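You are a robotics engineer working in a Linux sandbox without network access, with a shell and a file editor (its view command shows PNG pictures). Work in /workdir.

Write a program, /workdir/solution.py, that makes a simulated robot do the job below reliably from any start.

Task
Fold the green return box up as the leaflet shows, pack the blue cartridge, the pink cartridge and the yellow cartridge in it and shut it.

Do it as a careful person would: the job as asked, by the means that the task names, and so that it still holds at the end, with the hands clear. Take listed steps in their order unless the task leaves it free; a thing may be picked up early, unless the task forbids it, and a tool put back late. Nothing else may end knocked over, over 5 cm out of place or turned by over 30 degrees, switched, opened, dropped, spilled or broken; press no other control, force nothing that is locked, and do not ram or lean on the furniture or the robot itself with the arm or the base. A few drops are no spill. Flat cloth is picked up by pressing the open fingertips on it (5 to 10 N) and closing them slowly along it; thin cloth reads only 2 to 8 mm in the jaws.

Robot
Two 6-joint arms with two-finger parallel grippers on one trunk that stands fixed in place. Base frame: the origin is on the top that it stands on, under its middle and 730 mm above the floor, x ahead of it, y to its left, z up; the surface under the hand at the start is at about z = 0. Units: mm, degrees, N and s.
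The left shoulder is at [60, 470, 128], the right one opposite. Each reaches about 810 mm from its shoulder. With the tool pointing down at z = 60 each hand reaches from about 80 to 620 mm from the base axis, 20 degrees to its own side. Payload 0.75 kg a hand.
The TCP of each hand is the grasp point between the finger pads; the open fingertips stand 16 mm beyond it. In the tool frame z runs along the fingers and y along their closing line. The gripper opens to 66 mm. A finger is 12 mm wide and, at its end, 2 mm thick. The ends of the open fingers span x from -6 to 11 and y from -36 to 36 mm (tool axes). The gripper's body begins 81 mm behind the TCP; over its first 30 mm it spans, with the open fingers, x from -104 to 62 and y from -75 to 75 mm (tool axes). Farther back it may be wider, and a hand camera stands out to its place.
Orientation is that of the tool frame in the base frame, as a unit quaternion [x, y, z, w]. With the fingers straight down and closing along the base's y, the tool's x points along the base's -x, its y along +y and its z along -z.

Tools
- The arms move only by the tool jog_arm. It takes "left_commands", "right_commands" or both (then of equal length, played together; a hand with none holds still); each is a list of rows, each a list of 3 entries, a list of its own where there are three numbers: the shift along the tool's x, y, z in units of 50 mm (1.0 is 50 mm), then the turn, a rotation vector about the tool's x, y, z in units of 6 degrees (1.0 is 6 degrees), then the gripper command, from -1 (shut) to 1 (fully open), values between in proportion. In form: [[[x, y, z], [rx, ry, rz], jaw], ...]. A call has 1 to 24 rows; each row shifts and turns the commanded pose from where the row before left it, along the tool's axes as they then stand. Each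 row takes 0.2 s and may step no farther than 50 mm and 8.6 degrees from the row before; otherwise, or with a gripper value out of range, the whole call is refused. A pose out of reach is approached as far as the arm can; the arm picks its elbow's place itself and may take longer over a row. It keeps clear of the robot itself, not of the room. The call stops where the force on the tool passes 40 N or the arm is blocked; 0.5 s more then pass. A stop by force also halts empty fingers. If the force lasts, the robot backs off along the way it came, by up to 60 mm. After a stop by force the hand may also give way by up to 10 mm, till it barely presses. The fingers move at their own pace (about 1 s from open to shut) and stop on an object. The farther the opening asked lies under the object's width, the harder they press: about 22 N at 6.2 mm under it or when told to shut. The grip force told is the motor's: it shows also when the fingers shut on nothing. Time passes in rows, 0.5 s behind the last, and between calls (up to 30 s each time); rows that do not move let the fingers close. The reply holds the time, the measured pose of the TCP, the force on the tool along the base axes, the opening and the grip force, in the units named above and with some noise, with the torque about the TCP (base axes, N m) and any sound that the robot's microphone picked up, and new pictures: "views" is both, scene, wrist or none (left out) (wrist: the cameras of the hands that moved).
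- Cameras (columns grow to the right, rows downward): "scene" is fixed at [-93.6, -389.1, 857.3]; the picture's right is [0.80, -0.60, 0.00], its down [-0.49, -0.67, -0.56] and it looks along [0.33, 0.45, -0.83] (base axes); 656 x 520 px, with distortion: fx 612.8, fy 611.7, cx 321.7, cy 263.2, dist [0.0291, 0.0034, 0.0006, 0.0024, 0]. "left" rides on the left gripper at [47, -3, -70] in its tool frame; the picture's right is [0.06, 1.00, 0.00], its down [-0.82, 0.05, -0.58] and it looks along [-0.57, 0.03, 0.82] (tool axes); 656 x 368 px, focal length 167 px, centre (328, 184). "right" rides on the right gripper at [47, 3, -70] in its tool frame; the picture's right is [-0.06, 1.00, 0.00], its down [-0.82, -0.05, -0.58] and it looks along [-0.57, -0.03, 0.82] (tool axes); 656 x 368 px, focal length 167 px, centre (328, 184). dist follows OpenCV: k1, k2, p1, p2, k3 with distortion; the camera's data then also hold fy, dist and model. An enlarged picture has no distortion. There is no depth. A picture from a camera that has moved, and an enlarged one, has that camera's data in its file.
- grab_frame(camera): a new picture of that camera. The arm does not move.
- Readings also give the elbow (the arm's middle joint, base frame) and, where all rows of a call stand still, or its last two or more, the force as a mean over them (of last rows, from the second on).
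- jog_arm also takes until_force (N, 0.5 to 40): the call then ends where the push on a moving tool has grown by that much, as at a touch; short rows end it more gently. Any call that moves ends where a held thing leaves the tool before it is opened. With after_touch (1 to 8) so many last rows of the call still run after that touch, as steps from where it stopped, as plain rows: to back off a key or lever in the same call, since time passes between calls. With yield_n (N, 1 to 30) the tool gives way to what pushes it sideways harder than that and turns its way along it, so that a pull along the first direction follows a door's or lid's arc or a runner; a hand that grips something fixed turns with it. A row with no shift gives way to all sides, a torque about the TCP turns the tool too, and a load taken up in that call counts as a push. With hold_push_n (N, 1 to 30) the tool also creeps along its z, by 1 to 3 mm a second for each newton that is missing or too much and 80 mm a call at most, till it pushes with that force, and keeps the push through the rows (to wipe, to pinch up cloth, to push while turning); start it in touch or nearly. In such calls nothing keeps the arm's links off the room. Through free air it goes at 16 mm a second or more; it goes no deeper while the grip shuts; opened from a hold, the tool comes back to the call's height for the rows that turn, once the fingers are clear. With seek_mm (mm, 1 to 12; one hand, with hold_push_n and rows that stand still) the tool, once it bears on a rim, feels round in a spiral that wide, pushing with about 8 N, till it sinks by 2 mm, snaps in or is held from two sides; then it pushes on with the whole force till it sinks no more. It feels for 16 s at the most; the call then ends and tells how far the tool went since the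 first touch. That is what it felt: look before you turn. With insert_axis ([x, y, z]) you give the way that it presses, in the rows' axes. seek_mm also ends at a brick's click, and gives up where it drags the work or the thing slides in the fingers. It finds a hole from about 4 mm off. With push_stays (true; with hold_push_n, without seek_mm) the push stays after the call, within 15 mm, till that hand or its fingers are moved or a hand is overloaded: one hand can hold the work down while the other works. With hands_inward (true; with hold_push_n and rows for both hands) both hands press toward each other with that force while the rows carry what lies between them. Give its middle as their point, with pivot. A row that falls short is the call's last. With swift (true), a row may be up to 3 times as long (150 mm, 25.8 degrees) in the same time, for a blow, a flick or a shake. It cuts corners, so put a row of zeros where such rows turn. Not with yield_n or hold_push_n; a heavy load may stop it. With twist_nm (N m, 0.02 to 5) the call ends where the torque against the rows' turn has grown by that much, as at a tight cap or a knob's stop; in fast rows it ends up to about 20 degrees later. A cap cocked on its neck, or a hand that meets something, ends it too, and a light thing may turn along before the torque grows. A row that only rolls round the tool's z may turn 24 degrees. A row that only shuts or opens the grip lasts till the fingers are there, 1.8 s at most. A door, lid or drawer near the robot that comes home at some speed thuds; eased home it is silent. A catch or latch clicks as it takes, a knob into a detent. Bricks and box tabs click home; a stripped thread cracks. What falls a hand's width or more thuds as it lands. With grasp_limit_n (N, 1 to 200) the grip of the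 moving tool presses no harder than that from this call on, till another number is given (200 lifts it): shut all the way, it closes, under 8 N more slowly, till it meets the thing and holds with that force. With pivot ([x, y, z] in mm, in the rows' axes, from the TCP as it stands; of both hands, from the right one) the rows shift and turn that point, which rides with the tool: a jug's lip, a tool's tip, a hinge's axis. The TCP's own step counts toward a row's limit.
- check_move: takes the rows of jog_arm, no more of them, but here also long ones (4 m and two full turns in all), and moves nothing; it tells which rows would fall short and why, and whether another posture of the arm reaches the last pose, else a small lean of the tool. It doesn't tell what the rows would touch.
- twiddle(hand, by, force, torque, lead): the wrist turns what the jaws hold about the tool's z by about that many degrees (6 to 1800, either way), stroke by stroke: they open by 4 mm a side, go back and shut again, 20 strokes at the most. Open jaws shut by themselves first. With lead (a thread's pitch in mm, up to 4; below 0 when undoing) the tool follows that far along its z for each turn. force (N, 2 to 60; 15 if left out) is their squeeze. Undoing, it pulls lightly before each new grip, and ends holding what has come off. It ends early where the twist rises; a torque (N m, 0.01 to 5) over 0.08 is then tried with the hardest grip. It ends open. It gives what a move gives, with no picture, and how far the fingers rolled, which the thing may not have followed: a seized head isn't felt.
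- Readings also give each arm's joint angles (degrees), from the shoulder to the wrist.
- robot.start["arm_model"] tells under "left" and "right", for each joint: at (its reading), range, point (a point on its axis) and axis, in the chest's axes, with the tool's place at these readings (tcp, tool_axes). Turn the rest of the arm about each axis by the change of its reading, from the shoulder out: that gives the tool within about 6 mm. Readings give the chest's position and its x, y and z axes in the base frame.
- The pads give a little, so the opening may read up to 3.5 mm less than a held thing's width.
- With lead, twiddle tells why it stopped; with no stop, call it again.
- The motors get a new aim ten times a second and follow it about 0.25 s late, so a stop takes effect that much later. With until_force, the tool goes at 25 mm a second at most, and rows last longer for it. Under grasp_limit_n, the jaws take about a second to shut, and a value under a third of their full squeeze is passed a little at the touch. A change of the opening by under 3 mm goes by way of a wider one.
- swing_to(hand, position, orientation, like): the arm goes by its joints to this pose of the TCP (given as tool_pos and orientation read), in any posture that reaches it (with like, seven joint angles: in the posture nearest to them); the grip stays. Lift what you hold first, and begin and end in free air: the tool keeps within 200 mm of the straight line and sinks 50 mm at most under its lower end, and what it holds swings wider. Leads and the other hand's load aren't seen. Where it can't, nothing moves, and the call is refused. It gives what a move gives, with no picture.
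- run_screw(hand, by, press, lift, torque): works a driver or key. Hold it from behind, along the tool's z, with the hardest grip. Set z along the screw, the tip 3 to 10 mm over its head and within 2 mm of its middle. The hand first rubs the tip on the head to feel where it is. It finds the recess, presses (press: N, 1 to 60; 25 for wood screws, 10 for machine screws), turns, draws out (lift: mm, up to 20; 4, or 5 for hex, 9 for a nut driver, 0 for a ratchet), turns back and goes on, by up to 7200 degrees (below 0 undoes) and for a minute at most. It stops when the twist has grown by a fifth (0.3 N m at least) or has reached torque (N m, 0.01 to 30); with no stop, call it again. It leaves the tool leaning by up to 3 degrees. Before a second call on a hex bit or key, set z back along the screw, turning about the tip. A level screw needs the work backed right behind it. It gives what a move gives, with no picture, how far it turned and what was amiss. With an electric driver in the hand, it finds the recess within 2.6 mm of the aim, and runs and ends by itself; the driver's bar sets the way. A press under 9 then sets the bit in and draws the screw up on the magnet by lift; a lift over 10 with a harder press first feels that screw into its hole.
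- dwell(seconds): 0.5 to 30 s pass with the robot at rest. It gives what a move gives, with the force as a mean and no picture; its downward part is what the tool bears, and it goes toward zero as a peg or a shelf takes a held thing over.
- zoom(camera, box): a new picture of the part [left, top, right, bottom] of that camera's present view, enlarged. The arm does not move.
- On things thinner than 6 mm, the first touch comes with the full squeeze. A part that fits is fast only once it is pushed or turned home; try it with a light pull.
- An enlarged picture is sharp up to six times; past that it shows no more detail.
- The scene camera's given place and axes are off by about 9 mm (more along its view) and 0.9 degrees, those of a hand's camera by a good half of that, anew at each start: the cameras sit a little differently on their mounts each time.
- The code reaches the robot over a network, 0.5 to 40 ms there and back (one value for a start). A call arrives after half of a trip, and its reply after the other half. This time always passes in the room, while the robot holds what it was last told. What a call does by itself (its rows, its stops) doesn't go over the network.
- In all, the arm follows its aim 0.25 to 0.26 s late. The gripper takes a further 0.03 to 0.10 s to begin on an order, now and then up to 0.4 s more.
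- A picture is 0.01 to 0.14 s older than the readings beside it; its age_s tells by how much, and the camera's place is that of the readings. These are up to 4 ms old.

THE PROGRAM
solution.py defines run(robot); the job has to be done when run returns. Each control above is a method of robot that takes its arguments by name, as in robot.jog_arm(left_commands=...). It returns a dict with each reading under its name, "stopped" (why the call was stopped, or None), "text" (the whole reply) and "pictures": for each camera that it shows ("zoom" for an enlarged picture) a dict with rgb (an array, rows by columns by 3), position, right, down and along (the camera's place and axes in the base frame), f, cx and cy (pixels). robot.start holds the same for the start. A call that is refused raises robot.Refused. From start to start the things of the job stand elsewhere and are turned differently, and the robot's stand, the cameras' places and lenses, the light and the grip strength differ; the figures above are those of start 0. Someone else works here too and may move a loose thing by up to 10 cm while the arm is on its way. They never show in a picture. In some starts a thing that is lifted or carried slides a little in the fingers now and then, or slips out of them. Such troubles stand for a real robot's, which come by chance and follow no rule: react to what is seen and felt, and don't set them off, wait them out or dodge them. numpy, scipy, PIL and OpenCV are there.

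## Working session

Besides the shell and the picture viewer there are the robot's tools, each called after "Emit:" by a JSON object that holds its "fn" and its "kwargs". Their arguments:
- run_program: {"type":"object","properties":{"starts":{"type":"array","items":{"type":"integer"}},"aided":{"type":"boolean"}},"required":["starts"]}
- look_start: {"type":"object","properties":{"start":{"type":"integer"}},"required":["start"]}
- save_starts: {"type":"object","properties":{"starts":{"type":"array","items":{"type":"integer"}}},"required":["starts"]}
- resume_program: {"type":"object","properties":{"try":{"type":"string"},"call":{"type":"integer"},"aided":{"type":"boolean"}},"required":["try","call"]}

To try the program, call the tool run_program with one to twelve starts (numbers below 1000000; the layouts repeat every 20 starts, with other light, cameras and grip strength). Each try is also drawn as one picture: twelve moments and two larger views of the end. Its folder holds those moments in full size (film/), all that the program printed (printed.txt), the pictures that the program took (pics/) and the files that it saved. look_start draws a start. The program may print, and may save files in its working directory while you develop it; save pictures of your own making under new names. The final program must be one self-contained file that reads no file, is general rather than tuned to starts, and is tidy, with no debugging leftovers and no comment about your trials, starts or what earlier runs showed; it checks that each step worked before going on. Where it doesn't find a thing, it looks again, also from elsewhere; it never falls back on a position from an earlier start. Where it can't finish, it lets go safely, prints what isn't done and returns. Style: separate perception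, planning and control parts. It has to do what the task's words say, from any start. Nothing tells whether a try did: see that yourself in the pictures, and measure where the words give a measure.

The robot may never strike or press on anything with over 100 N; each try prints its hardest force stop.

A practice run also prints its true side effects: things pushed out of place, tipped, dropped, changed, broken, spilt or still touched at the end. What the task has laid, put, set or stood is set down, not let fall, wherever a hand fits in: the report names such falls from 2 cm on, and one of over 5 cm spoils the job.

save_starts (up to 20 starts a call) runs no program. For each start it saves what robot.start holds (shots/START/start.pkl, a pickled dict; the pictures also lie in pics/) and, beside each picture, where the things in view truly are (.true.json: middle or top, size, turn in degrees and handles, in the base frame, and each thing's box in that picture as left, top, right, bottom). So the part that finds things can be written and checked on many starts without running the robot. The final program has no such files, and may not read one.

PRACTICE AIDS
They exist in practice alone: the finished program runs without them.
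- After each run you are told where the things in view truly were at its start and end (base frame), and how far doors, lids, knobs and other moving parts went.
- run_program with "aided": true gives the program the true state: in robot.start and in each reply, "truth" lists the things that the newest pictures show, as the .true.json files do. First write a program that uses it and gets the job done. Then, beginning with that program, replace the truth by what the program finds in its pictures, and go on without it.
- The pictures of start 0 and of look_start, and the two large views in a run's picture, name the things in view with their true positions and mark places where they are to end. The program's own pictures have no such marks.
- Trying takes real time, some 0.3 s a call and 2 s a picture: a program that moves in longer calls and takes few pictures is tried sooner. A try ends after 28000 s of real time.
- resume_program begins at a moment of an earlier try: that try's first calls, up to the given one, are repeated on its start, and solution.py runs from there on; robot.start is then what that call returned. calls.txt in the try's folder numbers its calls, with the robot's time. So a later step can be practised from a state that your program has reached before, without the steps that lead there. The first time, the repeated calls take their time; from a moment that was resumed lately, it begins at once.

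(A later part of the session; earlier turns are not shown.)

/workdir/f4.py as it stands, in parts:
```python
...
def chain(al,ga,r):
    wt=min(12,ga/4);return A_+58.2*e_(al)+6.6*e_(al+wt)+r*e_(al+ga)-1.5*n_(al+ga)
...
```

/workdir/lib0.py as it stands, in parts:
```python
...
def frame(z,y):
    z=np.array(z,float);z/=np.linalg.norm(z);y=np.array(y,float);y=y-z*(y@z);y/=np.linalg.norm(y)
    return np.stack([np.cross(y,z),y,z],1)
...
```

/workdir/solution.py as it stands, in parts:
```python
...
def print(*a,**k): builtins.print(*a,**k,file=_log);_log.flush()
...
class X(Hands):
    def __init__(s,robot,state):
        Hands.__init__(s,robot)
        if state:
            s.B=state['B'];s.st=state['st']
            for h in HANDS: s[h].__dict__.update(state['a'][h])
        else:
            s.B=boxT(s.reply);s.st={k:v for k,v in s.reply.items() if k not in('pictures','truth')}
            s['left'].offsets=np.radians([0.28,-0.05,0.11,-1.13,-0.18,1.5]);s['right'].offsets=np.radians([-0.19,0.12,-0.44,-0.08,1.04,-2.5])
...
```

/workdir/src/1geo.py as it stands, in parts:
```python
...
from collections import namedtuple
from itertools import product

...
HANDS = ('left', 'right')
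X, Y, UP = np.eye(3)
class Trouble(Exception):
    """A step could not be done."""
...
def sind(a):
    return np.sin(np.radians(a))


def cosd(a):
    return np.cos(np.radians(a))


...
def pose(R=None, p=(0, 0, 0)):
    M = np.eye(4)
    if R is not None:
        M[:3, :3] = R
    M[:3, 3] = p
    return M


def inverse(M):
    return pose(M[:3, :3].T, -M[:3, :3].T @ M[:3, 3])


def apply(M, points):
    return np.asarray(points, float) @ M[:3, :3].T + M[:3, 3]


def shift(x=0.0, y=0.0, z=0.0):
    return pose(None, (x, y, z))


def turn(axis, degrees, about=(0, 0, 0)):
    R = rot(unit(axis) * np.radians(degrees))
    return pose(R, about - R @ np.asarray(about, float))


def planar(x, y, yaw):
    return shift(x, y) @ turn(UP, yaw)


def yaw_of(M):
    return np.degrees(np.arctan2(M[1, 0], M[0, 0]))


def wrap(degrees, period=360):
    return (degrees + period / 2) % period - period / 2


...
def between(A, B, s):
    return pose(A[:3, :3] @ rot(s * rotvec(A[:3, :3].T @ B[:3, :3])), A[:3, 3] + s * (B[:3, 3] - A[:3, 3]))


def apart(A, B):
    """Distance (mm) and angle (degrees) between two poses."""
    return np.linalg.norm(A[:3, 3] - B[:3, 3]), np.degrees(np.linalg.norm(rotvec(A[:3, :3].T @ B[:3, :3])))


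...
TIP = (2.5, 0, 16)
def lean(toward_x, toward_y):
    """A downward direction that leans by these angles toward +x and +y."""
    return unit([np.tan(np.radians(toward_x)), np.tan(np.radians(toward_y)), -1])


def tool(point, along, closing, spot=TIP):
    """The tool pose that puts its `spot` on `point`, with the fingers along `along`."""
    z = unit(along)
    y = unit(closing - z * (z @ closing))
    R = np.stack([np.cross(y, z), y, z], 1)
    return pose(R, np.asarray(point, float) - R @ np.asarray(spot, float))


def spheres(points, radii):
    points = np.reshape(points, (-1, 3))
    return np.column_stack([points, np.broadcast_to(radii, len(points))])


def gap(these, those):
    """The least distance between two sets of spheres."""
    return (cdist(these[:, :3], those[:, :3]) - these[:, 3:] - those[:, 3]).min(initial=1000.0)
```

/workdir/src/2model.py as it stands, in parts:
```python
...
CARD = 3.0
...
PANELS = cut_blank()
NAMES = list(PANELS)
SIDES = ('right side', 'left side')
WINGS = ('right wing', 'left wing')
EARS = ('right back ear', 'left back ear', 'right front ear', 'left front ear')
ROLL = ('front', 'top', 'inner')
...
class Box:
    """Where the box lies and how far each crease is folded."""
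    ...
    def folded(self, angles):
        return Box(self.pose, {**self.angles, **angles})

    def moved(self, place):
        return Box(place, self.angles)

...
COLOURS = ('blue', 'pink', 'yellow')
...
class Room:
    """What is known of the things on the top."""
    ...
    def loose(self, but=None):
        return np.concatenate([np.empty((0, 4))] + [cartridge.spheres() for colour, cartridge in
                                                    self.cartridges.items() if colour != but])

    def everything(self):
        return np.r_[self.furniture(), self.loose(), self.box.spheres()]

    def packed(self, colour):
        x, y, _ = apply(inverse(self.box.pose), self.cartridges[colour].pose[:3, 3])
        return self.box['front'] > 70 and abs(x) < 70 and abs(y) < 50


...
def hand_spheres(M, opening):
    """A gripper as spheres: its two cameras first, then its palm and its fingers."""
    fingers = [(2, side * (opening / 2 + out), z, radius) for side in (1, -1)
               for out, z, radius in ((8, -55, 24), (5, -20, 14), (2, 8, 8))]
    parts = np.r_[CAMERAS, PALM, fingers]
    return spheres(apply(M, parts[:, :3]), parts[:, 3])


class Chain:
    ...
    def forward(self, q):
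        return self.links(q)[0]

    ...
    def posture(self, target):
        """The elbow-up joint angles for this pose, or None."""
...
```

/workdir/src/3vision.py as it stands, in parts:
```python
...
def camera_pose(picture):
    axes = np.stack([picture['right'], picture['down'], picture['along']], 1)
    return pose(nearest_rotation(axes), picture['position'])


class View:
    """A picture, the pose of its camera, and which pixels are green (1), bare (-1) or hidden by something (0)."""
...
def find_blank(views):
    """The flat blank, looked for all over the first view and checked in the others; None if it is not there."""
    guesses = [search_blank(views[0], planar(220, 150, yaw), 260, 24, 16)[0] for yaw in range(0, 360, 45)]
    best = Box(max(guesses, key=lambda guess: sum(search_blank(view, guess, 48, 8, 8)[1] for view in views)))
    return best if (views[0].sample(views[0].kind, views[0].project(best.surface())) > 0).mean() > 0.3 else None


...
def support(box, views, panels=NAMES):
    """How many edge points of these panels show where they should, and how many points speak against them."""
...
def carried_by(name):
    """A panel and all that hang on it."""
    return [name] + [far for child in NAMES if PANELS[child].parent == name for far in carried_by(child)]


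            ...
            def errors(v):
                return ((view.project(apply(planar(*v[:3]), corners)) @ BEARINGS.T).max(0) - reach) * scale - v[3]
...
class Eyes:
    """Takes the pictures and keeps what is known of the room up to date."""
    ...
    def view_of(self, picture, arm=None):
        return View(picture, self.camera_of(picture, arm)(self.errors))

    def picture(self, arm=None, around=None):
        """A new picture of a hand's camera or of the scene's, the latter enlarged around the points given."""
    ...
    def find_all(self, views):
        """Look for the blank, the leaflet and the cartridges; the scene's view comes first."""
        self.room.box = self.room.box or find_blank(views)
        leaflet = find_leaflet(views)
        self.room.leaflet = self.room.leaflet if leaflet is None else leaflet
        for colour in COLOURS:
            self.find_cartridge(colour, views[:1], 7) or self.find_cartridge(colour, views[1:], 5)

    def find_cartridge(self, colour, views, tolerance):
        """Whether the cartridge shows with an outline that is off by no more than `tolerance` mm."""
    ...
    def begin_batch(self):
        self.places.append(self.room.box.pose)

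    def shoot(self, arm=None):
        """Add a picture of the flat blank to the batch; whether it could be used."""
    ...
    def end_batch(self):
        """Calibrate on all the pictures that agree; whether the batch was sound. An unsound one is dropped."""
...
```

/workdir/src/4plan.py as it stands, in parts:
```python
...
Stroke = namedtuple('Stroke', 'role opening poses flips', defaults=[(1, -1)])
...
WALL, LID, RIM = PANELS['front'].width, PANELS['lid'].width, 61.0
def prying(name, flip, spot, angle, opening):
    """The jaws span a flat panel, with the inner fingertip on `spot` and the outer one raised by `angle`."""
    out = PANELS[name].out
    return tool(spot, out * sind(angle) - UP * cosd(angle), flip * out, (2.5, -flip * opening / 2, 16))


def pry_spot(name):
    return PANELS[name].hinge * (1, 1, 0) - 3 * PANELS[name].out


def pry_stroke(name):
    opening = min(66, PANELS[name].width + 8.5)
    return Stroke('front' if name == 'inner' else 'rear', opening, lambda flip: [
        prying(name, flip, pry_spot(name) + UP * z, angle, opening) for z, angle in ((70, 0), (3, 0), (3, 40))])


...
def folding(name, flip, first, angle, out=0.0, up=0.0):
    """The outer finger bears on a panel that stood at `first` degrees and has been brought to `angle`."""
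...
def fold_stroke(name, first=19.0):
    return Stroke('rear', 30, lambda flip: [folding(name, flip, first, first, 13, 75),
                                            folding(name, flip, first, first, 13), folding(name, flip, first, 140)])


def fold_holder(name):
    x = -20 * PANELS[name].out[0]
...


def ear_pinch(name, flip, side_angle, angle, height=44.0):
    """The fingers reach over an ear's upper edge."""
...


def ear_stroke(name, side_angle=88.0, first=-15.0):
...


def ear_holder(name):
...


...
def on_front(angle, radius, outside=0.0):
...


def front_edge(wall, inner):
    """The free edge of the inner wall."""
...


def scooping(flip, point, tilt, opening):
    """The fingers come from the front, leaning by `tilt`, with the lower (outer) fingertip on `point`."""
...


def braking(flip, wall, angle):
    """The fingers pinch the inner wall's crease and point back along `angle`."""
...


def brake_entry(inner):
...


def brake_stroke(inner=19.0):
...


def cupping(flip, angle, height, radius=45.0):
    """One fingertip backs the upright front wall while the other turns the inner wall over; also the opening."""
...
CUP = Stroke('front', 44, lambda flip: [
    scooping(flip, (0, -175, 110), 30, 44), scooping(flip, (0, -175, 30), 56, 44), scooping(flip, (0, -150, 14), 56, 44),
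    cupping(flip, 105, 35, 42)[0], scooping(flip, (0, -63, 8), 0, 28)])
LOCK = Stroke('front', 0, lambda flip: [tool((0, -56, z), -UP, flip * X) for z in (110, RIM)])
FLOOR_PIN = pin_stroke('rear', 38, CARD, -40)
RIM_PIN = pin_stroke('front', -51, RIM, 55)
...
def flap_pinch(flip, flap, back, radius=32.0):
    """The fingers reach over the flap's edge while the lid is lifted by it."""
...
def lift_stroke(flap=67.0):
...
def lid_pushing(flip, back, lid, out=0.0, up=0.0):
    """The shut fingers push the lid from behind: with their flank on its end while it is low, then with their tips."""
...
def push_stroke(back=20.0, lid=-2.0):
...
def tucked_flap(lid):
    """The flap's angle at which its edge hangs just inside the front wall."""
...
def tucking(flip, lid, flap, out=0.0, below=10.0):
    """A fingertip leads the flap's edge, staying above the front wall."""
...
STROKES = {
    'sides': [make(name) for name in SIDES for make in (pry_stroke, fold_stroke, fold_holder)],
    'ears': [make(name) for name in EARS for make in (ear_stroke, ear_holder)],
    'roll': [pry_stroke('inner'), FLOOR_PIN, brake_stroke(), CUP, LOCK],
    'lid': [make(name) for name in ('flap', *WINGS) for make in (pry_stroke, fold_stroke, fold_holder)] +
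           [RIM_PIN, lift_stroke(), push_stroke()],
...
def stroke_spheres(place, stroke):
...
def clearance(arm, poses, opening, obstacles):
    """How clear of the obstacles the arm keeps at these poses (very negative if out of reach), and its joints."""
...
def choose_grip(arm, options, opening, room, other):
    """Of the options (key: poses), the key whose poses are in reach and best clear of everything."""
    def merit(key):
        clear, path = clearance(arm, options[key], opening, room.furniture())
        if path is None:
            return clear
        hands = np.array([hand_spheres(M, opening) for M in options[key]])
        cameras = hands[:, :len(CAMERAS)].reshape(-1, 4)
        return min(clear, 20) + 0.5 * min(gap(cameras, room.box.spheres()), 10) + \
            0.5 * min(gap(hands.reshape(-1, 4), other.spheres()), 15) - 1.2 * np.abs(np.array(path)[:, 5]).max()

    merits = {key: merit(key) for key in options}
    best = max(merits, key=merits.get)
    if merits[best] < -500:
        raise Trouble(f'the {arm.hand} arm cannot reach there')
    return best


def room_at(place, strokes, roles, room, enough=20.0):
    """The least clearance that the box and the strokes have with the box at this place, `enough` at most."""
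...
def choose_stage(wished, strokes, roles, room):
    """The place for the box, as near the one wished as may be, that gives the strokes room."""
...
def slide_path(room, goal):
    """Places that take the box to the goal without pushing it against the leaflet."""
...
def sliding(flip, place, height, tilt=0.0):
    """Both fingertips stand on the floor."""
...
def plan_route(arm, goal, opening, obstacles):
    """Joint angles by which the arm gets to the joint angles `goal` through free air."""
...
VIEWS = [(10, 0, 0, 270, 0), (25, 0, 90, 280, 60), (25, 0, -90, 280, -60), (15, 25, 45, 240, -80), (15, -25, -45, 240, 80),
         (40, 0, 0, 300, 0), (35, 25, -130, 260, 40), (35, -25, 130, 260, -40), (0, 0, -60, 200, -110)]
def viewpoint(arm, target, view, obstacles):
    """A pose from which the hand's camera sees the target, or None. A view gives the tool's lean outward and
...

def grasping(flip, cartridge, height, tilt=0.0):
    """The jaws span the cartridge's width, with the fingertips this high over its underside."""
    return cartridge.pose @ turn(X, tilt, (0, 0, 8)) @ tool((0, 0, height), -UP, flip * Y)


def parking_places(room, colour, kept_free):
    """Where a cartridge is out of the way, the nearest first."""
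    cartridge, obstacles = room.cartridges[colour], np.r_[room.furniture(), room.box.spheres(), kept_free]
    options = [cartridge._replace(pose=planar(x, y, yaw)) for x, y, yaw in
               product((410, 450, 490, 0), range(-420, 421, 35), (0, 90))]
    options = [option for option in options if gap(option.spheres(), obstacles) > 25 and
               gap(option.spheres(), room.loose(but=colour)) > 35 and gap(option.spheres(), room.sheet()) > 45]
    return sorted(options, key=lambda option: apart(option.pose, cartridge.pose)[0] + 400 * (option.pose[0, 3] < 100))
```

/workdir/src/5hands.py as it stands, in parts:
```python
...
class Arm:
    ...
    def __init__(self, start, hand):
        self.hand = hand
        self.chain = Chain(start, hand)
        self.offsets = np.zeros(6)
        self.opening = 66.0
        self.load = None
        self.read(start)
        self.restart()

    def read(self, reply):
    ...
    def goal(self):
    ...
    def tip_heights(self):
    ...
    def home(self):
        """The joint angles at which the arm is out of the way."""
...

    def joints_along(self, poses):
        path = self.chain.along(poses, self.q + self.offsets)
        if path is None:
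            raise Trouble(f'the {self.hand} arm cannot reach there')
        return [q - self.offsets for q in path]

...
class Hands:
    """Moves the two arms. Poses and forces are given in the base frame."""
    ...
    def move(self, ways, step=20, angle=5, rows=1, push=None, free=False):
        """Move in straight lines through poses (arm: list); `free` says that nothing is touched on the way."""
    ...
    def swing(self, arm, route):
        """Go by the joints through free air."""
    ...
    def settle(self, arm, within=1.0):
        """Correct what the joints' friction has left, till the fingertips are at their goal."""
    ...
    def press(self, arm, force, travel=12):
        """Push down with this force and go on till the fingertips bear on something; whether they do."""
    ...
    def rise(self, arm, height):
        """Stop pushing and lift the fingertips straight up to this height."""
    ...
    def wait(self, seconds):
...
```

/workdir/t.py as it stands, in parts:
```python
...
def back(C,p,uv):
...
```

```bash
cd /workdir && python - <<'E'
s=open('src/4plan.py').read()
i=s.index("def grasping(");j=s.index("def parking_places")
s=s[:i]+'''def grasping(flip, pitch):
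    """The jaws span a cartridge's width, leaning along it by `pitch`."""
    return tool((0, 0, 6.5), lean(pitch, 0), flip * Y)


def setting_down(place, grip, tilt=0.0):
    """The hand's poses over and at the place, where the cartridge stands on one edge if it is tilted."""
    low = shift(z=20 * abs(sind(tilt))) @ turn(place[:3, 0], tilt, place[:3, 3]) @ place @ grip
    return [low @ shift(z=-85), low]


'''+s[j:]
open('src/4plan.py','w').write(s)
s=open('src/2model.py').read()
s=s.replace("        return np.r_[self.furniture(), self.loose(), self.box.spheres()]","        return np.r_[self.furniture(), self.loose(), self.box.spheres() if self.box else np.empty((0, 4))]")
open('src/2model.py','w').write(s)
s=open('src/5hands.py').read()
s=s.replace("        self.load = None\n","        self.load = None\n        self.ground = 1.5\n")
open('src/5hands.py','w').write(s)
E
cat > src/6skills.py <<'E'
class Skills:
    """Single things that the hands do, each with a look before it. Poses are given in the box's frame."""

    def __init__(self, robot):
        self.robot = robot
        self.room = Room()
        self.hands = Hands(robot)
        self.eyes = Eyes(robot, self.hands.arms, self.room)
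        self.roles = {}
        self.wished = self.stage = None
        self.unsure = {}

    @property
    def box(self):
        return self.room.box

    # ---- getting about

    def go(self, arm, *poses, **how):
        self.hands.move({arm: [self.box.pose @ M for M in poses]}, **how)

    def travel(self, arm, goal, opening=None):
        """Through free air to these joint angles."""
        if goal is None:
            raise Trouble(f'the {arm.hand} arm cannot reach there')
        arm.opening = arm.opening if opening is None else opening
        obstacles = np.r_[self.room.everything(), self.hands.other(arm).spheres()]
        self.hands.swing(arm, plan_route(arm, goal, max(arm.opening, arm.width), obstacles))

    def go_home(self, *arms):
        for arm in arms:
            if not arm.at_home():
                self.travel(arm, arm.home())

    def make_way(self, arm, poses, opening):
        """Send the other arm home if it idles near these poses (base frame)."""
        other = self.hands.other(arm)
        wanted = np.concatenate([hand_spheres(M, opening) for M in [between(arm.goal, poses[0], 0.5), *poses]])
        if not other.push.any() and gap(wanted, other.spheres()) < 25:
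            self.go_home(other)

    def approach(self, stroke, ready=None):
        """Bring the hand to the stroke's first pose and look at the box from there; the arm and its flip.
        A hand that is `ready` for its own stroke stays where it is."""
        arm = self.roles[stroke.role]
        options = {flip: [self.box.pose @ M for M in stroke.poses(flip)] for flip in stroke.flips}
        flip = choose_grip(arm, options, stroke.opening, self.room, self.hands.other(arm))
        if not ready:
            self.make_way(arm, options[flip], stroke.opening)
        self.travel(arm, arm.chain.posture(options[flip][0]), stroke.opening)
        before = self.box.pose
        self.look()
        distance, angle = apart(before, self.box.pose)
        if distance > 25 or angle > 8:
            raise Trouble('the box has moved')
        self.go(arm, stroke.poses(flip)[0])
        return arm, flip

    # ---- looking

    def expect(self, name, angle, low, high):
        """Note where a crease should now stand, and between which angles the next look is to search for it."""
        self.room.box = self.box.folded({name: angle})
        self.unsure[name] = (low, high)

    def look(self):
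        views = self.eyes.look([arm for arm in self.hands.arms if not arm.at_home()], self.unsure)
        self.unsure = {}
        return views

    def look_from(self, arm, target, view):
        """Point the hand's camera at a target (base frame); whether it can be done."""
        M = viewpoint(arm, target, view, self.room.everything())
        if M is not None:
            self.make_way(arm, [M], 66)
            self.travel(arm, arm.chain.posture(M), 66)
        return M is not None

    def inspect(self, role, point):
        """Look at the box from above this point of it."""
        self.look_from(self.roles[role], apply(self.box.pose, point), (10, 0, 0, 230))
        return self.look()

    def search(self):
        """Views of the top from the scene's camera and then from all over it."""
        self.go_home(*self.hands.arms)
        yield self.eyes.view()
        for x, y in product((300, 120, 450), (0, -250, 250)):
            arm = min(self.hands.arms, key=lambda arm: abs(arm.chain.shoulder[1] - y))
            if self.look_from(arm, np.array([x, y, 0.0]), (15, 0, 0, 330)):
                yield self.eyes.view(arm)

    def calibrate(self, views, least):
        """Picture the flat blank from many sides, till each arm has `least` good pictures, to learn their errors."""
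        self.go_home(*self.hands.arms)
        self.eyes.begin_batch()
        if not self.eyes.shoot():
            self.room.box = find_blank([self.eyes.view()]) or self.box
        counts = []
        for arm in self.hands.arms:
            counts.append(sum(self.look_from(arm, apply(self.box.pose, (0, 20 + view[4], 0)), view) and
                              self.eyes.shoot(arm) for view in views))
            self.go_home(arm)
        self.eyes.shoot()
        if not self.eyes.end_batch() or min(counts) < least:
            raise Trouble('the pictures of the blank do not agree')

    # ---- placing the box

    def set_stage(self, wished, strokes):
        self.wished, self.stage = wished, choose_stage(wished, strokes, self.roles, self.room)
        self.slide(self.stage)

    def make_room(self, *strokes):
        """See to it that the box stands where the strokes can be made and that no cartridge is in their way."""
        distance, angle = apart(self.box.pose, self.stage)
        if distance > 45 or angle > 10 or room_at(self.box.pose, strokes, self.roles, self.room) < 8:
            self.set_stage(self.wished, strokes)
        self.clear_away(np.concatenate([stroke_spheres(self.box.pose, stroke) for stroke in strokes]))

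    def slide(self, goal):
        for _ in range(5):
            distance, angle = apart(self.box.pose, goal)
            if distance < 9 and angle < 3:
                return
            places = slide_path(self.room, goal)
            self.clear_away(np.concatenate([self.box.moved(place).spheres() for place in places]))
            self.drag(goal)
        raise Trouble('the box does not follow the hand')

    def drag(self, goal):
        """Two fingertips on the floor take the box toward the goal."""
        places = [inverse(self.box.pose) @ place for place in slide_path(self.room, goal)]
        strokes = [Stroke(role, 66, lambda flip: [sliding(flip, places[0], 100)] +
                          [sliding(flip, place, CARD) for place in places]) for role in ('rear', 'front')]
        stroke = max(strokes, key=lambda stroke: room_at(self.box.pose, [stroke], self.roles, self.room, 12))
        arm, flip = self.approach(stroke)
        self.go(arm, sliding(flip, places[0], 22, 4), step=12, free=True)
        heights = []
        for tilt in (4, -4):
            self.go(arm, sliding(flip, places[0], 9, tilt), step=3, rows=2, push={arm: np.zeros(3)})
            self.hands.settle(arm)
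            self.go(arm, sliding(flip, places[0], arm.ground + CARD + 1.3, tilt), step=2)
            self.hands.press(arm, 9)
            heights.append(arm.tip_heights().min())
        arm.ground = np.mean(heights) - CARD
        self.go(arm, sliding(flip, places[0], np.mean(heights), np.degrees((heights[1] - heights[0]) / 66)), rows=3)
        self.hands.press(arm, 14)
        for _ in range(2):
            grip, lead = inverse(self.box.pose) @ arm.actual, inverse(self.box.pose) @ arm.goal
            self.hands.move({arm: [place @ lead for place in slide_path(self.room, goal)[1:]]}, step=10, angle=3)
            guess = arm.actual @ inverse(grip)
            self.room.box = self.box.moved(planar(*guess[:2, 3], yaw_of(guess)))
            self.look()
            distance, angle = apart(self.box.pose, goal)
            if distance < 6 and angle < 2 or distance > 25 or angle > 10:
                break
        self.hands.move({arm: [shift(z=2) @ arm.actual]}, rows=3, push={arm: np.zeros(3)})
        self.hands.rise(arm, 110)
        self.look()

    # ---- cartridges

    def find(self, colour):
        known = self.room.cartridges.get(colour)
        if known and self.eyes.find_cartridge(colour, [self.eyes.view(around=known.spheres()[:, :3])], 3):
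            return
        for view in self.search():
            if self.eyes.find_cartridge(colour, [view], 7):
                return
        self.room.cartridges.pop(colour, None)
        raise Trouble(f'the {colour} cartridge is not to be seen')

    def clear_away(self, zone):
        for colour in COLOURS:
            if colour in self.room.cartridges and not self.room.packed(colour) and \
                    gap(self.room.cartridges[colour].spheres(), zone) < 14:
                self.carry(colour, [option.pose for option in parking_places(self.room, colour, zone)])

    def plan_carry(self, colour, places, tilt):
        """An arm, a grip and the first of the places that go together."""
        lying, furniture = self.room.cartridges[colour].pose, self.room.furniture()
        for needed, pitches, place in product((12, 0), ((0,), (20, -20), (35, -35)), places):
            for arm in (self.roles['front'], self.roles['rear']):
                grips = {(flip, pitch): setting_down(lying, grasping(flip, pitch)) for flip, pitch in product((1, -1), pitches)}
                grips = {key: poses for key, poses in grips.items() if clearance(arm, poses, 60, furniture)[0] > needed}
                if not grips:
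                    continue
                grip = grasping(*choose_grip(arm, grips, 60, self.room, self.hands.other(arm)))
                ends = {half: setting_down(place @ turn(UP, half), grip, tilt * cosd(half)) for half in (0, 180)}
                ends = {key: poses for key, poses in ends.items() if clearance(arm, poses, 45, furniture)[0] > needed}
                if ends:
                    return arm, grip, ends[choose_grip(arm, ends, 45, self.room, self.hands.other(arm))]
        raise Trouble(f'the {colour} cartridge is out of reach')

    def carry(self, colour, places, tilt=0.0):
        """Pick a cartridge up and set it down at one of the places (base frame)."""
        self.find(colour)
        arm, grip, (above, down) = self.plan_carry(colour, places, tilt)
        before = self.room.cartridges[colour].pose
        self.make_way(arm, [*setting_down(before, grip), above, down], 60)
        self.travel(arm, arm.chain.posture(setting_down(before, grip)[0]), 60)
        seen = self.eyes.find_cartridge(colour, [self.eyes.view(arm)], 4)
        cartridge = self.room.cartridges[colour]
        lying = planar(*cartridge.pose[:2, 3], yaw_of(before) + wrap(yaw_of(cartridge.pose) - yaw_of(before), 180))
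        if not seen or apart(lying, before)[0] > 40:
            raise Trouble(f'the {colour} cartridge has moved')
        self.hands.move({arm: [lying @ grip @ shift(z=-back) for back in (85, 22)]}, step=12, free=True)
        self.hands.settle(arm, 1.5)
        self.hands.move({arm: [lying @ grip]}, step=6)
        self.hands.grip(arm, 0)
        if abs(arm.width + 2 - cartridge.size[1]) > 6:
            raise Trouble(f'the {colour} cartridge is not in the jaws')
        arm.load = self.room.cartridges.pop(colour)
        self.hands.rise(arm, 45)
        self.travel(arm, arm.chain.posture(above))
        self.hands.settle(arm, 1.5)
        self.hands.move({arm: [down @ shift(z=-22)]}, step=10, free=True)
        self.hands.settle(arm)
        self.hands.move({arm: [down]}, step=4, push={arm: -3 * UP})
        if arm.width < cartridge.size[1] - 8:
            raise Trouble(f'the {colour} cartridge has slipped out')
        self.hands.grip(arm, cartridge.size[1] + 5)
        arm.load = None
        self.hands.move({arm: [down @ shift(z=-15), above]}, step=10, push={arm: np.zeros(3)})
        placed_at = down @ inverse(grip)
        self.room.cartridges[colour] = cartridge._replace(pose=planar(*placed_at[:2, 3], yaw_of(placed_at)))
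        if not self.eyes.find_cartridge(colour, [self.eyes.view(arm)], 7):
            self.find(colour)

    # ---- creases

    def hold(self, stroke, force=20):
        """Hold the box down while the other hand, which is ready, works; the arm."""
        arm, flip = self.approach(stroke, ready=True)
        bearing = stroke.poses(flip)[-1]
        self.go(arm, shift(z=16) @ bearing, step=12, free=True)
        self.go(arm, shift(z=5) @ bearing, step=3, free=True)
        self.hands.settle(arm, 1.5)
        if not self.hands.press(arm, force):
            raise Trouble('the holding hand has missed the box')
        return arm

    def pry(self, name):
        """Squeeze a flat panel between its crease and its edge, and so bend it up."""
        stroke = pry_stroke(name)
        self.make_room(stroke)
        arm, flip = self.approach(stroke)

        def jaws(height, angle):
            return prying(name, flip, pry_spot(name) + UP * height, angle, stroke.opening)

        self.go(arm, jaws(22, -6), step=12, free=True)
        self.go(arm, jaws(arm.ground + 11, -6), step=3, free=True)
        self.hands.settle(arm)
        self.go(arm, jaws(arm.ground - 1 + stroke.opening * sind(6), -6), step=2, rows=3, push={arm: -7 * UP})
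        self.hands.press(arm, 8, 6)
        table = arm.tip_heights()[::flip][1]
        self.go(arm, jaws(table + 2.8, 0), rows=4, push={arm: -25 * UP})
        card, angle = arm.tip_heights()[::flip][0], 0.0
        for _ in range(4):
            slit = arm.tip_heights()[::flip][1] - table - 0.3
            if abs(slit) < 0.25:
                break
            angle -= 0.9 * np.degrees(slit / stroke.opening)
            self.go(arm, jaws(card, angle), rows=2)
        self.hands.grip(arm, PANELS[name].width - 6)
        width = arm.width
        spot = apply(inverse(self.box.pose) @ arm.goal, (2.5, -flip * width / 2, 16))
        self.go(arm, *(prying(name, flip, spot, a, width) for a in np.linspace(angle, 40, 14)))
        caught = arm.squeeze > 2
        log('pry', name, flip, 'table', table, 'card', card, 'angle', angle, 'width', width, arm.width, arm.squeeze)  # DEV
        self.hands.wait(3)
        self.hands.grip(arm, min(66, stroke.opening + 4))
        self.hands.move({arm: [shift(z=3) @ arm.goal]}, rows=2, push={arm: np.zeros(3)})
        self.go(arm, prying(name, flip, spot + 70 * UP, 10, width))
        arm.ground = (arm.ground + min(table, card - 2.5)) / 2
        self.expect(name, 18 if caught else 0, 0, 30)
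        self.look()
        if self.box[name] < 10:
            raise Trouble(f'the {name} has not come up')

    def fold(self, name, aim):
        """Push a panel over to this angle and keep it there till the crease has set."""
        first = min(self.box[name], 90) if self.box[name] > 30 else 17
        stroke, holding = fold_stroke(name, first), fold_holder(name)
        self.make_room(stroke, holding)
        arm, flip = self.approach(stroke)
        holder = self.hold(holding)

        def finger(angle, out=0, up=0):
            return folding(name, flip, first, angle, out, up)

        self.go(arm, finger(first, 13, 10), free=True)
        self.go(arm, finger(first, 13), step=4, free=True)
        self.hands.settle(arm)
        trim = arm.trim
        self.expect(name, 0.56 * aim + 4, 0, 120)
        self.go(arm, finger(first, 4), *map(finger, np.linspace(first, aim, int((aim - first) / 6) + 2)))
        self.hands.settle(arm)
        log('fold', name, aim, arm.miss, truth_now())  # DEV
        self.hands.wait(8)
        arm.trim = trim
        self.go(arm, *map(finger, np.linspace(aim, aim / 2, 8)[1:]), finger(aim / 2, 8), finger(aim / 2, 8, 60))
        for ear in carried_by(name)[1:]:
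            self.expect(ear, -15, -50, 10)
        self.look()
        self.hands.rise(holder, 100)

    def turn_ear(self, name, aim):
        """Pinch an ear, roll it in to this angle and keep it there till the crease has set."""
        side = PANELS[name].parent
        stroke, holding = ear_stroke(name, min(self.box[side], 88), self.box[name]), ear_holder(name)
        self.make_room(stroke, holding)
        self.expect(name, self.box[name], self.box[name] - 24, self.box[name] + 24)
        arm, flip = self.approach(stroke)
        holder = self.hold(holding)

        def pinch(angle, height=44):
            return ear_pinch(name, flip, min(self.box[side], 88), angle, height)

        first = self.box[name]
        self.go(arm, pinch(first, 75), pinch(first), step=10, free=True)
        self.hands.settle(arm)
        self.expect(name, 0.56 * aim + 4, -40, 125)
        self.hands.grip(arm, 0, limit=8)
        self.go(arm, *map(pinch, np.linspace(first, aim, 24)[1:]), angle=8)
        log('ear', name, aim, arm.width, arm.miss, truth_now())  # DEV
        self.hands.wait(6)
        self.go(arm, *map(pinch, np.linspace(aim, 92, 9)[1:]), angle=8)
        self.hands.grip(arm, 22)
        self.go(arm, pinch(92, 115))
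        self.look()
        self.hands.rise(holder, 100)

    def brake(self, arm, flip):
        """Scoop the inner wall up, pinch it over its crease, and bend the wall's top."""
        inner = self.box['inner']
        entry, into = brake_entry(inner), forward(45)[0]
        self.go(arm, scooping(flip, entry + (0, -25, 8), 45, 40), free=True)
        self.go(arm, scooping(flip, entry - 18 * Y, 45, 40), step=4, free=True)
        self.hands.settle(arm)
        self.go(arm, scooping(flip, entry, 45, 40), *(scooping(flip, front_edge(wall, inner + 12) - 12 * into, 45, 40)
                                                      for wall in np.linspace(0, 24, 5)), step=6)
        self.go(arm, scooping(flip, on_front(27, WALL + 0.3, 1.5), 45, 40), step=6)
        arm.opening = 0
        self.go(arm, scooping(flip, on_front(27, WALL + 0.3, 1.5), 45, 3), rows=5)
        self.hands.grip(arm, 0)
        self.expect('front', 14, 0, 40)
        self.expect('top', 56, 0, 80)
        self.expect('inner', 15, 15, 15)
        self.go(arm, *(braking(flip, *stop) for stop in steps([(27, 45), (18, 60), (12, 80), (8, 100), (8, 112)], 4)))
        log('brake', arm.width, arm.miss, truth_now())  # DEV
        self.hands.wait(8)
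        self.go(arm, *(braking(flip, *stop) for stop in steps([(8, 112), (15, 90)], 4)))
        self.hands.grip(arm, 24)
        self.go(arm, shift(z=80) @ braking(flip, 15, 90))
        self.look()

    def cup(self, arm, flip, pin):
        """Raise the front wall, turn the inner wall over the ears and squeeze the two together."""
        arm.opening = 44
        self.go(arm, *CUP.poses(flip)[:2], free=True)
        self.go(arm, scooping(flip, (0, -160, 14), 56, 44), step=4, free=True)
        self.hands.settle(arm)
        for name, angle, low, high in (('front', 86, 0, 100), ('top', 76, 20, 100), ('inner', 103, 0, 120)):
            self.expect(name, angle, low, high)
        for point, tilt, arm.opening in (((0, -135, 14), 56, 44), ((0, -112, 17), 56, 44), (on_front(40, 50, 1.5), 56, 44),
                                         (on_front(60, 48, 1.5), 46, 48), (on_front(75, 46, 1.5), 36, 52),
                                         (on_front(92, 44, 1.5), 22, 55)):
            self.go(arm, scooping(flip, point, tilt, arm.opening), step=4, angle=3)
        log('raised', arm.miss, truth_now())  # DEV
        M, arm.opening = cupping(flip, 105, 35, 42)
        self.go(arm, M, step=4, rows=3)
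        self.hands.rise(pin, 40)
        self.hands.move({pin: [shift(*self.box.pose[:3, :3] @ (0, 70, 60)) @ pin.goal]})
        for angle, height in ((120, 30), (135, 26), (150, 22), (160, 19)):
            M, arm.opening = cupping(flip, angle, height)
            self.go(arm, M, step=4, rows=3)
        log('cupped', arm.width, arm.miss, truth_now())  # DEV
        self.go(arm, scooping(flip, (0, -63, 8), 0, 28), step=3)
        trim = arm.trim
        self.hands.settle(arm)
        arm.opening = 0
        self.go(arm, scooping(flip, (0, -63, 10), 0, 14), rows=4)
        self.hands.grip(arm, 0)
        arm.trim, thickness = trim, arm.width
        log('squeezed', arm.width, arm.miss, truth_now())  # DEV
        self.hands.grip(arm, 60)
        self.hands.rise(arm, 110)
        if thickness > 13:
            raise Trouble('the inner wall has not gone down')
        self.unsure = {}

    def lock(self, x):
        """Press on the front wall's top, so that the tabs snap into the floor."""
        arm, flip = self.approach(LOCK)
        self.go(arm, shift(x, 0, 11) @ LOCK.poses(flip)[1], step=8, free=True)
        self.hands.settle(arm)
        for force in (12, 20, 28):
            self.hands.press(arm, force)
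        log('lock', arm.tip_heights(), self.hands.clicks, truth_now())  # DEV
        self.hands.rise(arm, 110)

    def lift_lid(self):
        """Lift the lid by its flap, so that it stays clear of the top."""
        stroke = lift_stroke(self.box['flap'])
        self.make_room(stroke, RIM_PIN)
        arm, flip = self.approach(stroke)
        holder, flap = self.hold(RIM_PIN, 15), self.box['flap']
        self.go(arm, flap_pinch(flip, flap, 0), step=8, free=True)
        self.hands.settle(arm)
        self.hands.grip(arm, 0, limit=12)
        self.expect('back', 20, 0, 45)
        self.go(arm, *(flap_pinch(flip, flap, back) for back in np.linspace(0, 52, 5)[1:]), step=6)
        log('lifted', arm.width, arm.miss, truth_now())  # DEV
        self.hands.wait(4)
        self.go(arm, *(flap_pinch(flip, flap, back) for back in np.linspace(52, 31, 4)[1:]))
        self.hands.grip(arm, 26)
        self.go(arm, flap_pinch(flip, flap, 31, 90))
        self.expect('lid', -2, -15, 15)
        self.expect('flap', flap - 3, flap - 20, flap + 20)
        self.look()
        self.hands.rise(holder, 120)

    def push_lid(self, lid):
        """From behind, push the back wall upright and the lid to this angle; the arm, its flip, and the holder."""
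        now = self.box['back'], self.box['lid']
        self.make_room(push_stroke(*now), RIM_PIN)
        arm, flip = self.approach(push_stroke(*now))
        holder = self.hold(RIM_PIN, 15)
        self.go(arm, lid_pushing(flip, *now, 34, -4), step=8)
        stops = [stop for stop in ((25, 2), (40, 8), (60, 15), (90, 18)) if sum(now) + 5 < sum(stop) < 90 + lid]
        self.expect('back', 55, 0, 95)
        self.expect('lid', 8, -15, 100)
        self.go(arm, *(lid_pushing(flip, *stop) for stop in [now, *steps([now, *stops, (90, lid)], 5)]), step=8)
        log('pushed', arm.miss, truth_now())  # DEV
        return arm, flip, holder

    def tuck(self, arm, flip, guide):
        """Lower the lid from 52 degrees while the guiding fingertip leads the flap in behind the front wall."""
        way = np.sign((inverse(self.box.pose) @ guide.goal)[1, 1])
        self.room.box, self.unsure = self.box.folded({'back': 90, 'lid': 52}), {}
        self.hands.move({guide: [shift(z=2) @ guide.goal]}, rows=2, push={guide: np.zeros(3)})
        self.hands.move({guide: [guide.goal @ shift(z=-45)]})
        self.expect('lid', 52, 40, 70)
        self.look()
        flap = self.box['flap']
        self.expect('back', 88, 0, 95)
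        self.expect('lid', 92, -15, 100)
        self.go(guide, tucking(way, 52, flap, 25, 16), tucking(way, 52, flap, 8, 16))
        self.go(guide, *(tucking(way, 52, angle, 0, below) for angle, below in
                         np.linspace((flap, 16), (tucked_flap(52), 10), 5)), step=6)
        for lids in ((56, 60), (64.5, 69), (73, 77)):
            self.hands.move({guide: [self.box.pose @ tucking(way, lid, tucked_flap(lid)) for lid in lids],
                             arm: [self.box.pose @ lid_pushing(flip, 90, lid) for lid in lids]},
                            step=6, push={arm: -4 * UP})
            log('tuck', lids, guide.miss, arm.miss, truth_now())  # DEV
        self.hands.move({guide: [shift(*self.box.pose[:3, :3] @ way) @ guide.goal for way in ((0, -25, 8), (0, -60, 30))]})
        self.go(arm, *(lid_pushing(flip, 90, lid) for lid in np.linspace(77, 90, 8)), step=8)
        self.hands.press(arm, 8, 8)
        log('shut', arm.tip_heights(), truth_now())  # DEV
        self.hands.wait(8)
        self.hands.rise(arm, 190)
        self.room.box = self.box.folded({'flap': 86})

    # ---- after a mishap

    def let_go(self):
        """Set down what is held, open the jaws and draw back."""
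        for arm in self.hands.arms:
            if arm.at_home():
                continue
            with suppress(Trouble):
                if arm.load and arm.width > 8:
                    self.hands.move({arm: [shift(z=min(0, 12 - apply(arm.actual, TIP)[2])) @ arm.actual]}, step=5)
            arm.load = None
            with suppress(Trouble):
                self.hands.grip(arm, min(66, arm.width + 14))
                self.hands.move({arm: [shift(z=3) @ arm.actual]}, rows=2, push={arm: np.zeros(3)})
                self.hands.move({arm: [shift(z=10) @ arm.goal @ shift(z=-back) for back in (10, 60)]}, step=10)
        for arm in self.hands.arms * 2:
            with suppress(Trouble):
                self.go_home(arm)


E
cat > src/7job.py <<'E'
# ---------------------------------------------------------------- the job

class Job(Skills):
    """The leaflet's steps. Each one does only what is still missing, and checks the outcome."""
    # The angle that a crease is bent to, the angle at which it is to come to rest, and the least that will do.
    BENDS = {**dict.fromkeys(SIDES, (150, 87, 80)), **dict.fromkeys(WINGS, (158, 95, 89)), 'flap': (120, 68, 52),
             **dict.fromkeys(EARS[:2], (164, 97, 89)), **dict.fromkeys(EARS[2:], (145, 84, 68))}
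    SLOTS = {'blue': -46, 'pink': 46, 'yellow': 0}

    def steps(self):
        return [('find the things', self.survey), ('lay the blank ready', self.lay_out),
                ('fold the side walls up', self.fold_sides), ('turn the ears in', self.fold_ears),
                ('roll the front wall over the ears', self.roll_front), ('lock the front wall', self.lock_front),
                ("fold the lid's wings and flap in", self.fold_lid_parts), ('raise the back wall', self.raise_back),
                ('pack the cartridges', self.pack), ('shut the lid', self.shut)]

    def attempt(self, step, tries=6):
        for left in reversed(range(tries)):
            try:
                if left < tries - 1 and self.roles:
                    self.inspect('rear', (0, 20, 30))
                return step()
            except (Trouble, self.robot.Refused) as trouble:
                log('TROUBLE', trouble, where())  # DEV
                self.let_go()
                if not left:
                    raise Trouble(trouble) from None

    def survey(self):
        pictures = self.robot.start['pictures']
        if self.box is None:
            self.eyes.find_all([self.eyes.view_of(pictures['scene'])] +
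                               [View(pictures[hand], camera_pose(pictures[hand])) for hand in HANDS])
        for view in self.search():
            self.eyes.find_all([view])
            if self.box and self.room.leaflet is not None and len(self.room.cartridges) == len(COLOURS):
                break
        if self.box is None:
            raise Trouble('the blank is not to be seen')
        self.calibrate(VIEWS[:5], 0)
        self.eyes.find_all([self.eyes.view()])
        left, right = self.hands.arms
        self.roles = {'rear': left, 'front': right} if self.box.pose[1, 1] > 0 else {'rear': right, 'front': left}

    def place(self, ahead, toward_rear):
        """A place for the box with its lid toward the rear hand."""
        side = np.sign(self.roles['rear'].chain.shoulder[1])
        return planar(ahead, toward_rear * side, 90 - 90 * side)

    def lay_out(self):
        self.set_stage(self.place(200, 85), STROKES['sides'] + STROKES['ears'] + STROKES['roll'])
        self.calibrate(VIEWS, 4)

    def bend(self, name, skill):
        """Bend a crease, each time a little farther, till it stays."""
        aim, wanted, least = self.BENDS[name]
        for _ in range(3):
            if self.box[name] >= least:
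                return
            if skill == self.fold and self.box[name] < 10:
                self.pry(name)
            skill(name, aim)
            if self.box[name] > 45:
                aim = min(176, aim + min(14, (wanted - self.box[name]) / 0.56))
        if self.box[name] < least - 5:
            raise Trouble(f'the {name} does not stay folded')

    def fold_up(self, names):
        for name in names:
            if self.box[name] < 10:
                self.pry(name)
        for name in names:
            self.bend(name, self.fold)

    def fold_sides(self):
        self.fold_up(SIDES)

    def fold_ears(self):
        for name in EARS:
            self.bend(name, self.turn_ear)

    def roll_front(self):
        if self.box['front'] > 75 and self.box['top'] + self.box['inner'] > 160:
            return
        bent = self.box['top'] + self.box['inner'] > 50
        if not bent and self.box['inner'] < 10:
            self.pry('inner')
        stroke = CUP if bent else brake_stroke(self.box['inner'])
        self.make_room(stroke, CUP, FLOOR_PIN)
        arm, flip = self.approach(stroke)
        pin = self.hold(FLOOR_PIN)
        if not bent:
            self.brake(arm, flip)
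            if self.box['top'] + self.box['inner'] < 50:
                raise Trouble("the front wall's top has not bent")
        self.cup(arm, flip, pin)

    def lock_front(self):
        self.make_room(LOCK)
        for x in (0, 45, -45):
            if self.hands.clicks < 2:
                self.lock(x)
        if not self.hands.clicks:
            raise Trouble('the tabs have not clicked home')
        self.room.box = self.box.folded(dict.fromkeys((*ROLL, *SIDES, *EARS[2:]), 90))

    def fold_lid_parts(self):
        self.set_stage(self.place(205, -55), STROKES['lid'])
        self.fold_up(['flap'])
        self.fold_up(WINGS)

    def raise_back(self):
        if self.box['back'] < 12:
            self.lift_lid()
        if self.box['back'] < 12:
            raise Trouble('the lid has not come up')
        arm, flip, holder = self.push_lid(10)
        self.hands.wait(4)
        self.go(arm, *(lid_pushing(flip, *stop) for stop in steps([(90, 10), (55, 8)], 6)),
                lid_pushing(flip, 55, 8, 45), lid_pushing(flip, 55, 8, 45, 40), step=8)
        self.look()
        self.hands.rise(holder, 120)

    def pack(self):
        for colour, x in self.SLOTS.items():
            for _ in range(3):
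                if colour in self.room.cartridges and self.room.packed(colour):
                    break
                self.inspect('front', (0, 0, 30))
                self.carry(colour, [self.box.pose @ shift(x, 5, CARD) @ turn(UP, 90)], -12 * np.sign(x))
        views = self.inspect('front', (0, 0, 10))
        for colour in COLOURS:
            if not (self.eyes.find_cartridge(colour, views[1:], 9) and self.room.packed(colour)):
                self.room.cartridges.pop(colour, None)
                self.find(colour)
                raise Trouble(f'the {colour} cartridge is not in the box')

    def is_shut(self):
        return self.box['back'] > 80 and self.box['back'] + self.box['lid'] > 172

    def shut(self):
        if not self.is_shut():
            self.tuck(*self.push_lid(52))
        self.go_home(*self.hands.arms)
        self.expect('lid', self.box['lid'], -15, 100)
        self.inspect('front', (0, -40, 50))
        if not self.is_shut():
            raise Trouble('the lid has not stayed shut')
        self.go_home(*self.hands.arms)


def run(robot):
    job = Job(robot)
    steps_left = job.steps()
    try:
        while steps_left:
            job.attempt(steps_left[0][1])
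            steps_left.pop(0)
    except Trouble as trouble:
        print(f'Stopped: {trouble}. Not done: {", ".join(name for name, _ in steps_left)}.')
    else:
        print('The box is folded, packed and shut.')
E
python - <<'E'
s=open('/workdir/src/1geo.py').read()
s=s.replace("from itertools","from contextlib import suppress\nfrom itertools")
s=s.replace("def apart(",'''def steps(stops, count):
    """Values that lead from the first stop through the others, `count` of them to each."""
    return [value for a, b in zip(stops, stops[1:]) for value in np.linspace(a, b, count + 1)[1:]]


def apart(''')
open('/workdir/src/1geo.py','w').write(s)
s=open('/workdir/src/5hands.py').read()
s=s.replace("    def joints_along(",'''    def at_home(self):
        return np.abs(self.q + self.offsets - self.home()).max() < 0.08

    def joints_along(''')
open('/workdir/src/5hands.py','w').write(s)
E
cat > devtail.py <<'E'


# ================= DEV
import pickle,time,traceback,os
np.set_printoptions(precision=1,suppress=True,linewidth=250)
_log=open('log.txt','w');_txt=open('texts.txt','w');G=dict(n=0,truth={},t0=time.time(),clock=0,k=0,last={})
def log(*a):
    print(f"#{G['n']}",*[f'{x:.1f}' if isinstance(x,(float,np.floating)) else x for x in a],file=_log);_log.flush()
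def where(): return '<'.join(f'{f.name}:{f.lineno}' for f in traceback.extract_tb(__import__('sys').exc_info()[2])[::-1][:5])
TN={'front':'front wall','top':'wall top','inner':'inner wall','back':'back wall','flap':'lid flap','right wing':'right lid wing','left wing':'left lid wing'}
AB={n:''.join(w[0] for w in TN.get(n,n).split()).upper() for n in NAMES}
class Counted:
    def __init__(s,robot): s._r=robot;s.start=robot.start;s.Refused=robot.Refused;s.note(robot.start)
    def note(s,r):
        G['last']={t['name']:t for t in r.get('truth',[])};G['truth'].update({k:{**t,'n':G['n']} for k,t in G['last'].items()});G['clock']=r.get('clock',G['clock'])
    def __getattr__(s,k):
        f=getattr(s._r,k)
        def g(**kw):
            r=f(**kw);G['n']+=1;s.note(r)
            _txt.write(f"--{G['n']} {k} "+' / '.join(l for l in r.get('text','').split('\n') if not l.startswith(('left_','right_','chest','clock','truth','left joints','right joints')))[:500]+'\n');_txt.flush()
            o=[l[:150] for l in r.get('text','').split('\n') if 'heard' in l or 'short' in l]
            if o or r.get('stopped'): log('  !',r.get('stopped'),o)
            return r
        return g
def true_box():
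    T=G['truth'];b=T.get('green return box')
    if b: return Box(planar(*b['centre'][:2],b['yaw']),{n:T['green return box '+TN.get(n,n)]['now'] for n in NAMES if 'green return box '+TN.get(n,n) in T})
def truth_now():
    b=true_box()
    return '' if b is None else f"T[{b.pose[0,3]:.0f} {b.pose[1,3]:.0f} {yaw_of(b.pose):.0f}] "+' '.join(f'{AB[n]}{b[n]:.0f}' for n in NAMES if abs(b[n])>2 and abs(b[n]-90)>1.5)
def plain(o):
    if isinstance(o,Box): return ('Box',o.pose,o.angles)
    if isinstance(o,Cartridge): return ('Cartridge',o.pose,o.size)
    if isinstance(o,dict): return {k:plain(v) for k,v in o.items()}
    return o
def unplain(o):
    if isinstance(o,tuple) and isinstance(o[0],str): return globals()[o[0]](*o[1:])
    if isinstance(o,dict): return {k:unplain(v) for k,v in o.items()}
    return o
_vinit=View.__init__
def _vi(s,picture,camera): _vinit(s,picture,camera);s.picture=picture
View.__init__=_vi
def packv(v): return ({**{k:x for k,x in v.picture.items() if k!='rgb'},'png':cv2.imencode('.jpg',np.ascontiguousarray(v.picture['rgb'][...,::-1]),[cv2.IMWRITE_JPEG_QUALITY,97,cv2.IMWRITE_JPEG_SAMPLING_FACTOR,cv2.IMWRITE_JPEG_SAMPLING_FACTOR_444])[1]},v.camera)
def note_look(e,views,ranges,box,fits):
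    t=true_box();pickle.dump(dict(views=[packv(v) for v in views],ranges=ranges,prior=plain(e.room.box),est=plain(box),truth=plain(t)),open(f"look{G['n']:04d}.pk",'wb'))
    f,m=support(box,views);o=f"  look{len(views)} {f:.0f}/{m:.0f}{'' if fits else ' NOFIT'}"
    if t:
        d=inverse(t.pose)@box.pose;o+=f' d[{d[0,3]:.1f} {d[1,3]:.1f} {yaw_of(d):.1f}] '+' '.join(f'{AB[n]}{box[n]:.0f}/{t[n]:.0f}' for n in NAMES if n in ranges or abs(box[n]-t[n])>6)
        if CHEAT:
            if apart(t.pose,box.pose)[0]>3 or apart(t.pose,box.pose)[1]>1.5: box.pose=t.pose;o+=' CHEAT'
            box.angles.update({n:t[n] for n in NAMES if abs(box[n]-t[n])>4})
    else: o+=f' [{box.pose[0,3]:.0f} {box.pose[1,3]:.0f} {yaw_of(box.pose):.1f}] '+' '.join(f'{AB[n]}{box[n]:.0f}' for n in ranges)
    log(o)
def note_cartridge(e,colour,views,error,c):
    t=G['truth'].get(colour+' cartridge');pickle.dump(dict(views=[packv(v) for v in views],colour=colour,truth=t),open(f"cart{G['n']:04d}{colour}.pk",'wb'))
    if c is None: log('  cart',colour,'none')
    else: log('  cart',colour,error,c.pose[:2,3].round(),c.size[2],*(['d',c.pose[:2,3]-t['centre'][:2],wrap(yaw_of(c.pose)-t['yaw'],180)] if t else []))
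def note_shot(e,arm,picture,edges):
    G.setdefault('shots',[]).append((arm.hand[0] if arm else 's')+(str(len(edges.panels)) if edges else '-'))
    pickle.dump(dict(views=[packv(e.view_of(picture,arm))],prior=plain(e.room.box),truth=plain(true_box())),open(f"shot{G['n']:04d}.pk",'wb'))
def note_calibration(e,misfits,sound):
    t=true_box();log('calib',sound,' '.join(G.pop('shots')),np.array(misfits),*e.errors.values(),*([e.room.box.pose[:2,3]-t.pose[:2,3],wrap(yaw_of(e.room.box.pose)-yaw_of(t.pose))] if t else []))
def state(j):
    return dict(start={k:v for k,v in j.robot.start.items()},G=G,arms=[plain({k:v for k,v in a.__dict__.items() if k!='chain'}) for a in j.hands.arms],clicks=j.hands.clicks,room=plain(j.room.__dict__),errors=j.eyes.errors,
        roles={k:a.hand for k,a in j.roles.items()},job=plain({k:v for k,v in j.__dict__.items() if k not in('robot','room','hands','eyes','roles')}))
def run(robot):
    rb=Counted(robot);first=0
    if RESUME:
        S=pickle.load(open(glob_one(f'/workdir/runs/{RESUME[0]}*/ck{RESUME[1]}.pk'),'rb'));G.update(S['G'],t0=time.time());rb.start=S['start'];first=RESUME[1]+1
    j=Job(rb)
    if RESUME:
        for a,d in zip(j.hands.arms,S['arms']): a.__dict__.update(unplain(d))
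        j.hands.clicks=S['clicks'];j.room.__dict__.update(unplain(S['room']));j.eyes.errors=S['errors'];j.roles={k:j.hands.arms[HANDS.index(h)] for k,h in S['roles'].items()};j.__dict__.update({k:v if k=='unsure' else unplain(v) for k,v in S['job'].items()})
    for i,(name,step) in list(enumerate(j.steps()))[first:UPTO+1]:
        try: j.attempt(step,**TRIES)
        except Trouble as e: log('STOPPED',name,e);print('Stopped',name,e);return
        except Exception: log(traceback.format_exc());raise
        pickle.dump(state(j),open(f'ck{i}.pk','wb'));log(f"CK{i} {name} clock {G['clock']:.0f} real {time.time()-G['t0']:.0f}",truth_now())
    print('done')
def glob_one(p):
    import glob;return sorted(glob.glob(p))[0]
CHEAT=False;RESUME=None;UPTO=99;TRIES={}
E
cat > build <<'E'
#!/bin/bash
# ./build final | ./build "CHEAT=True;RESUME=('064',3);UPTO=5"
cd /workdir
if [ "$1" = final ]; then cat src/[1-7]*.py | grep -v '# DEV' > solution.py; else (cat src/[1-7]*.py devtail.py; echo "$1") > solution.py; fi
python -c "import ast;ast.parse(open('solution.py').read())"; python -m pyflakes solution.py 2>/dev/null | head
E
chmod +x build; ./build "CHEAT=True"; wc -l solution.py
```

```text
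2086 solution.py
```

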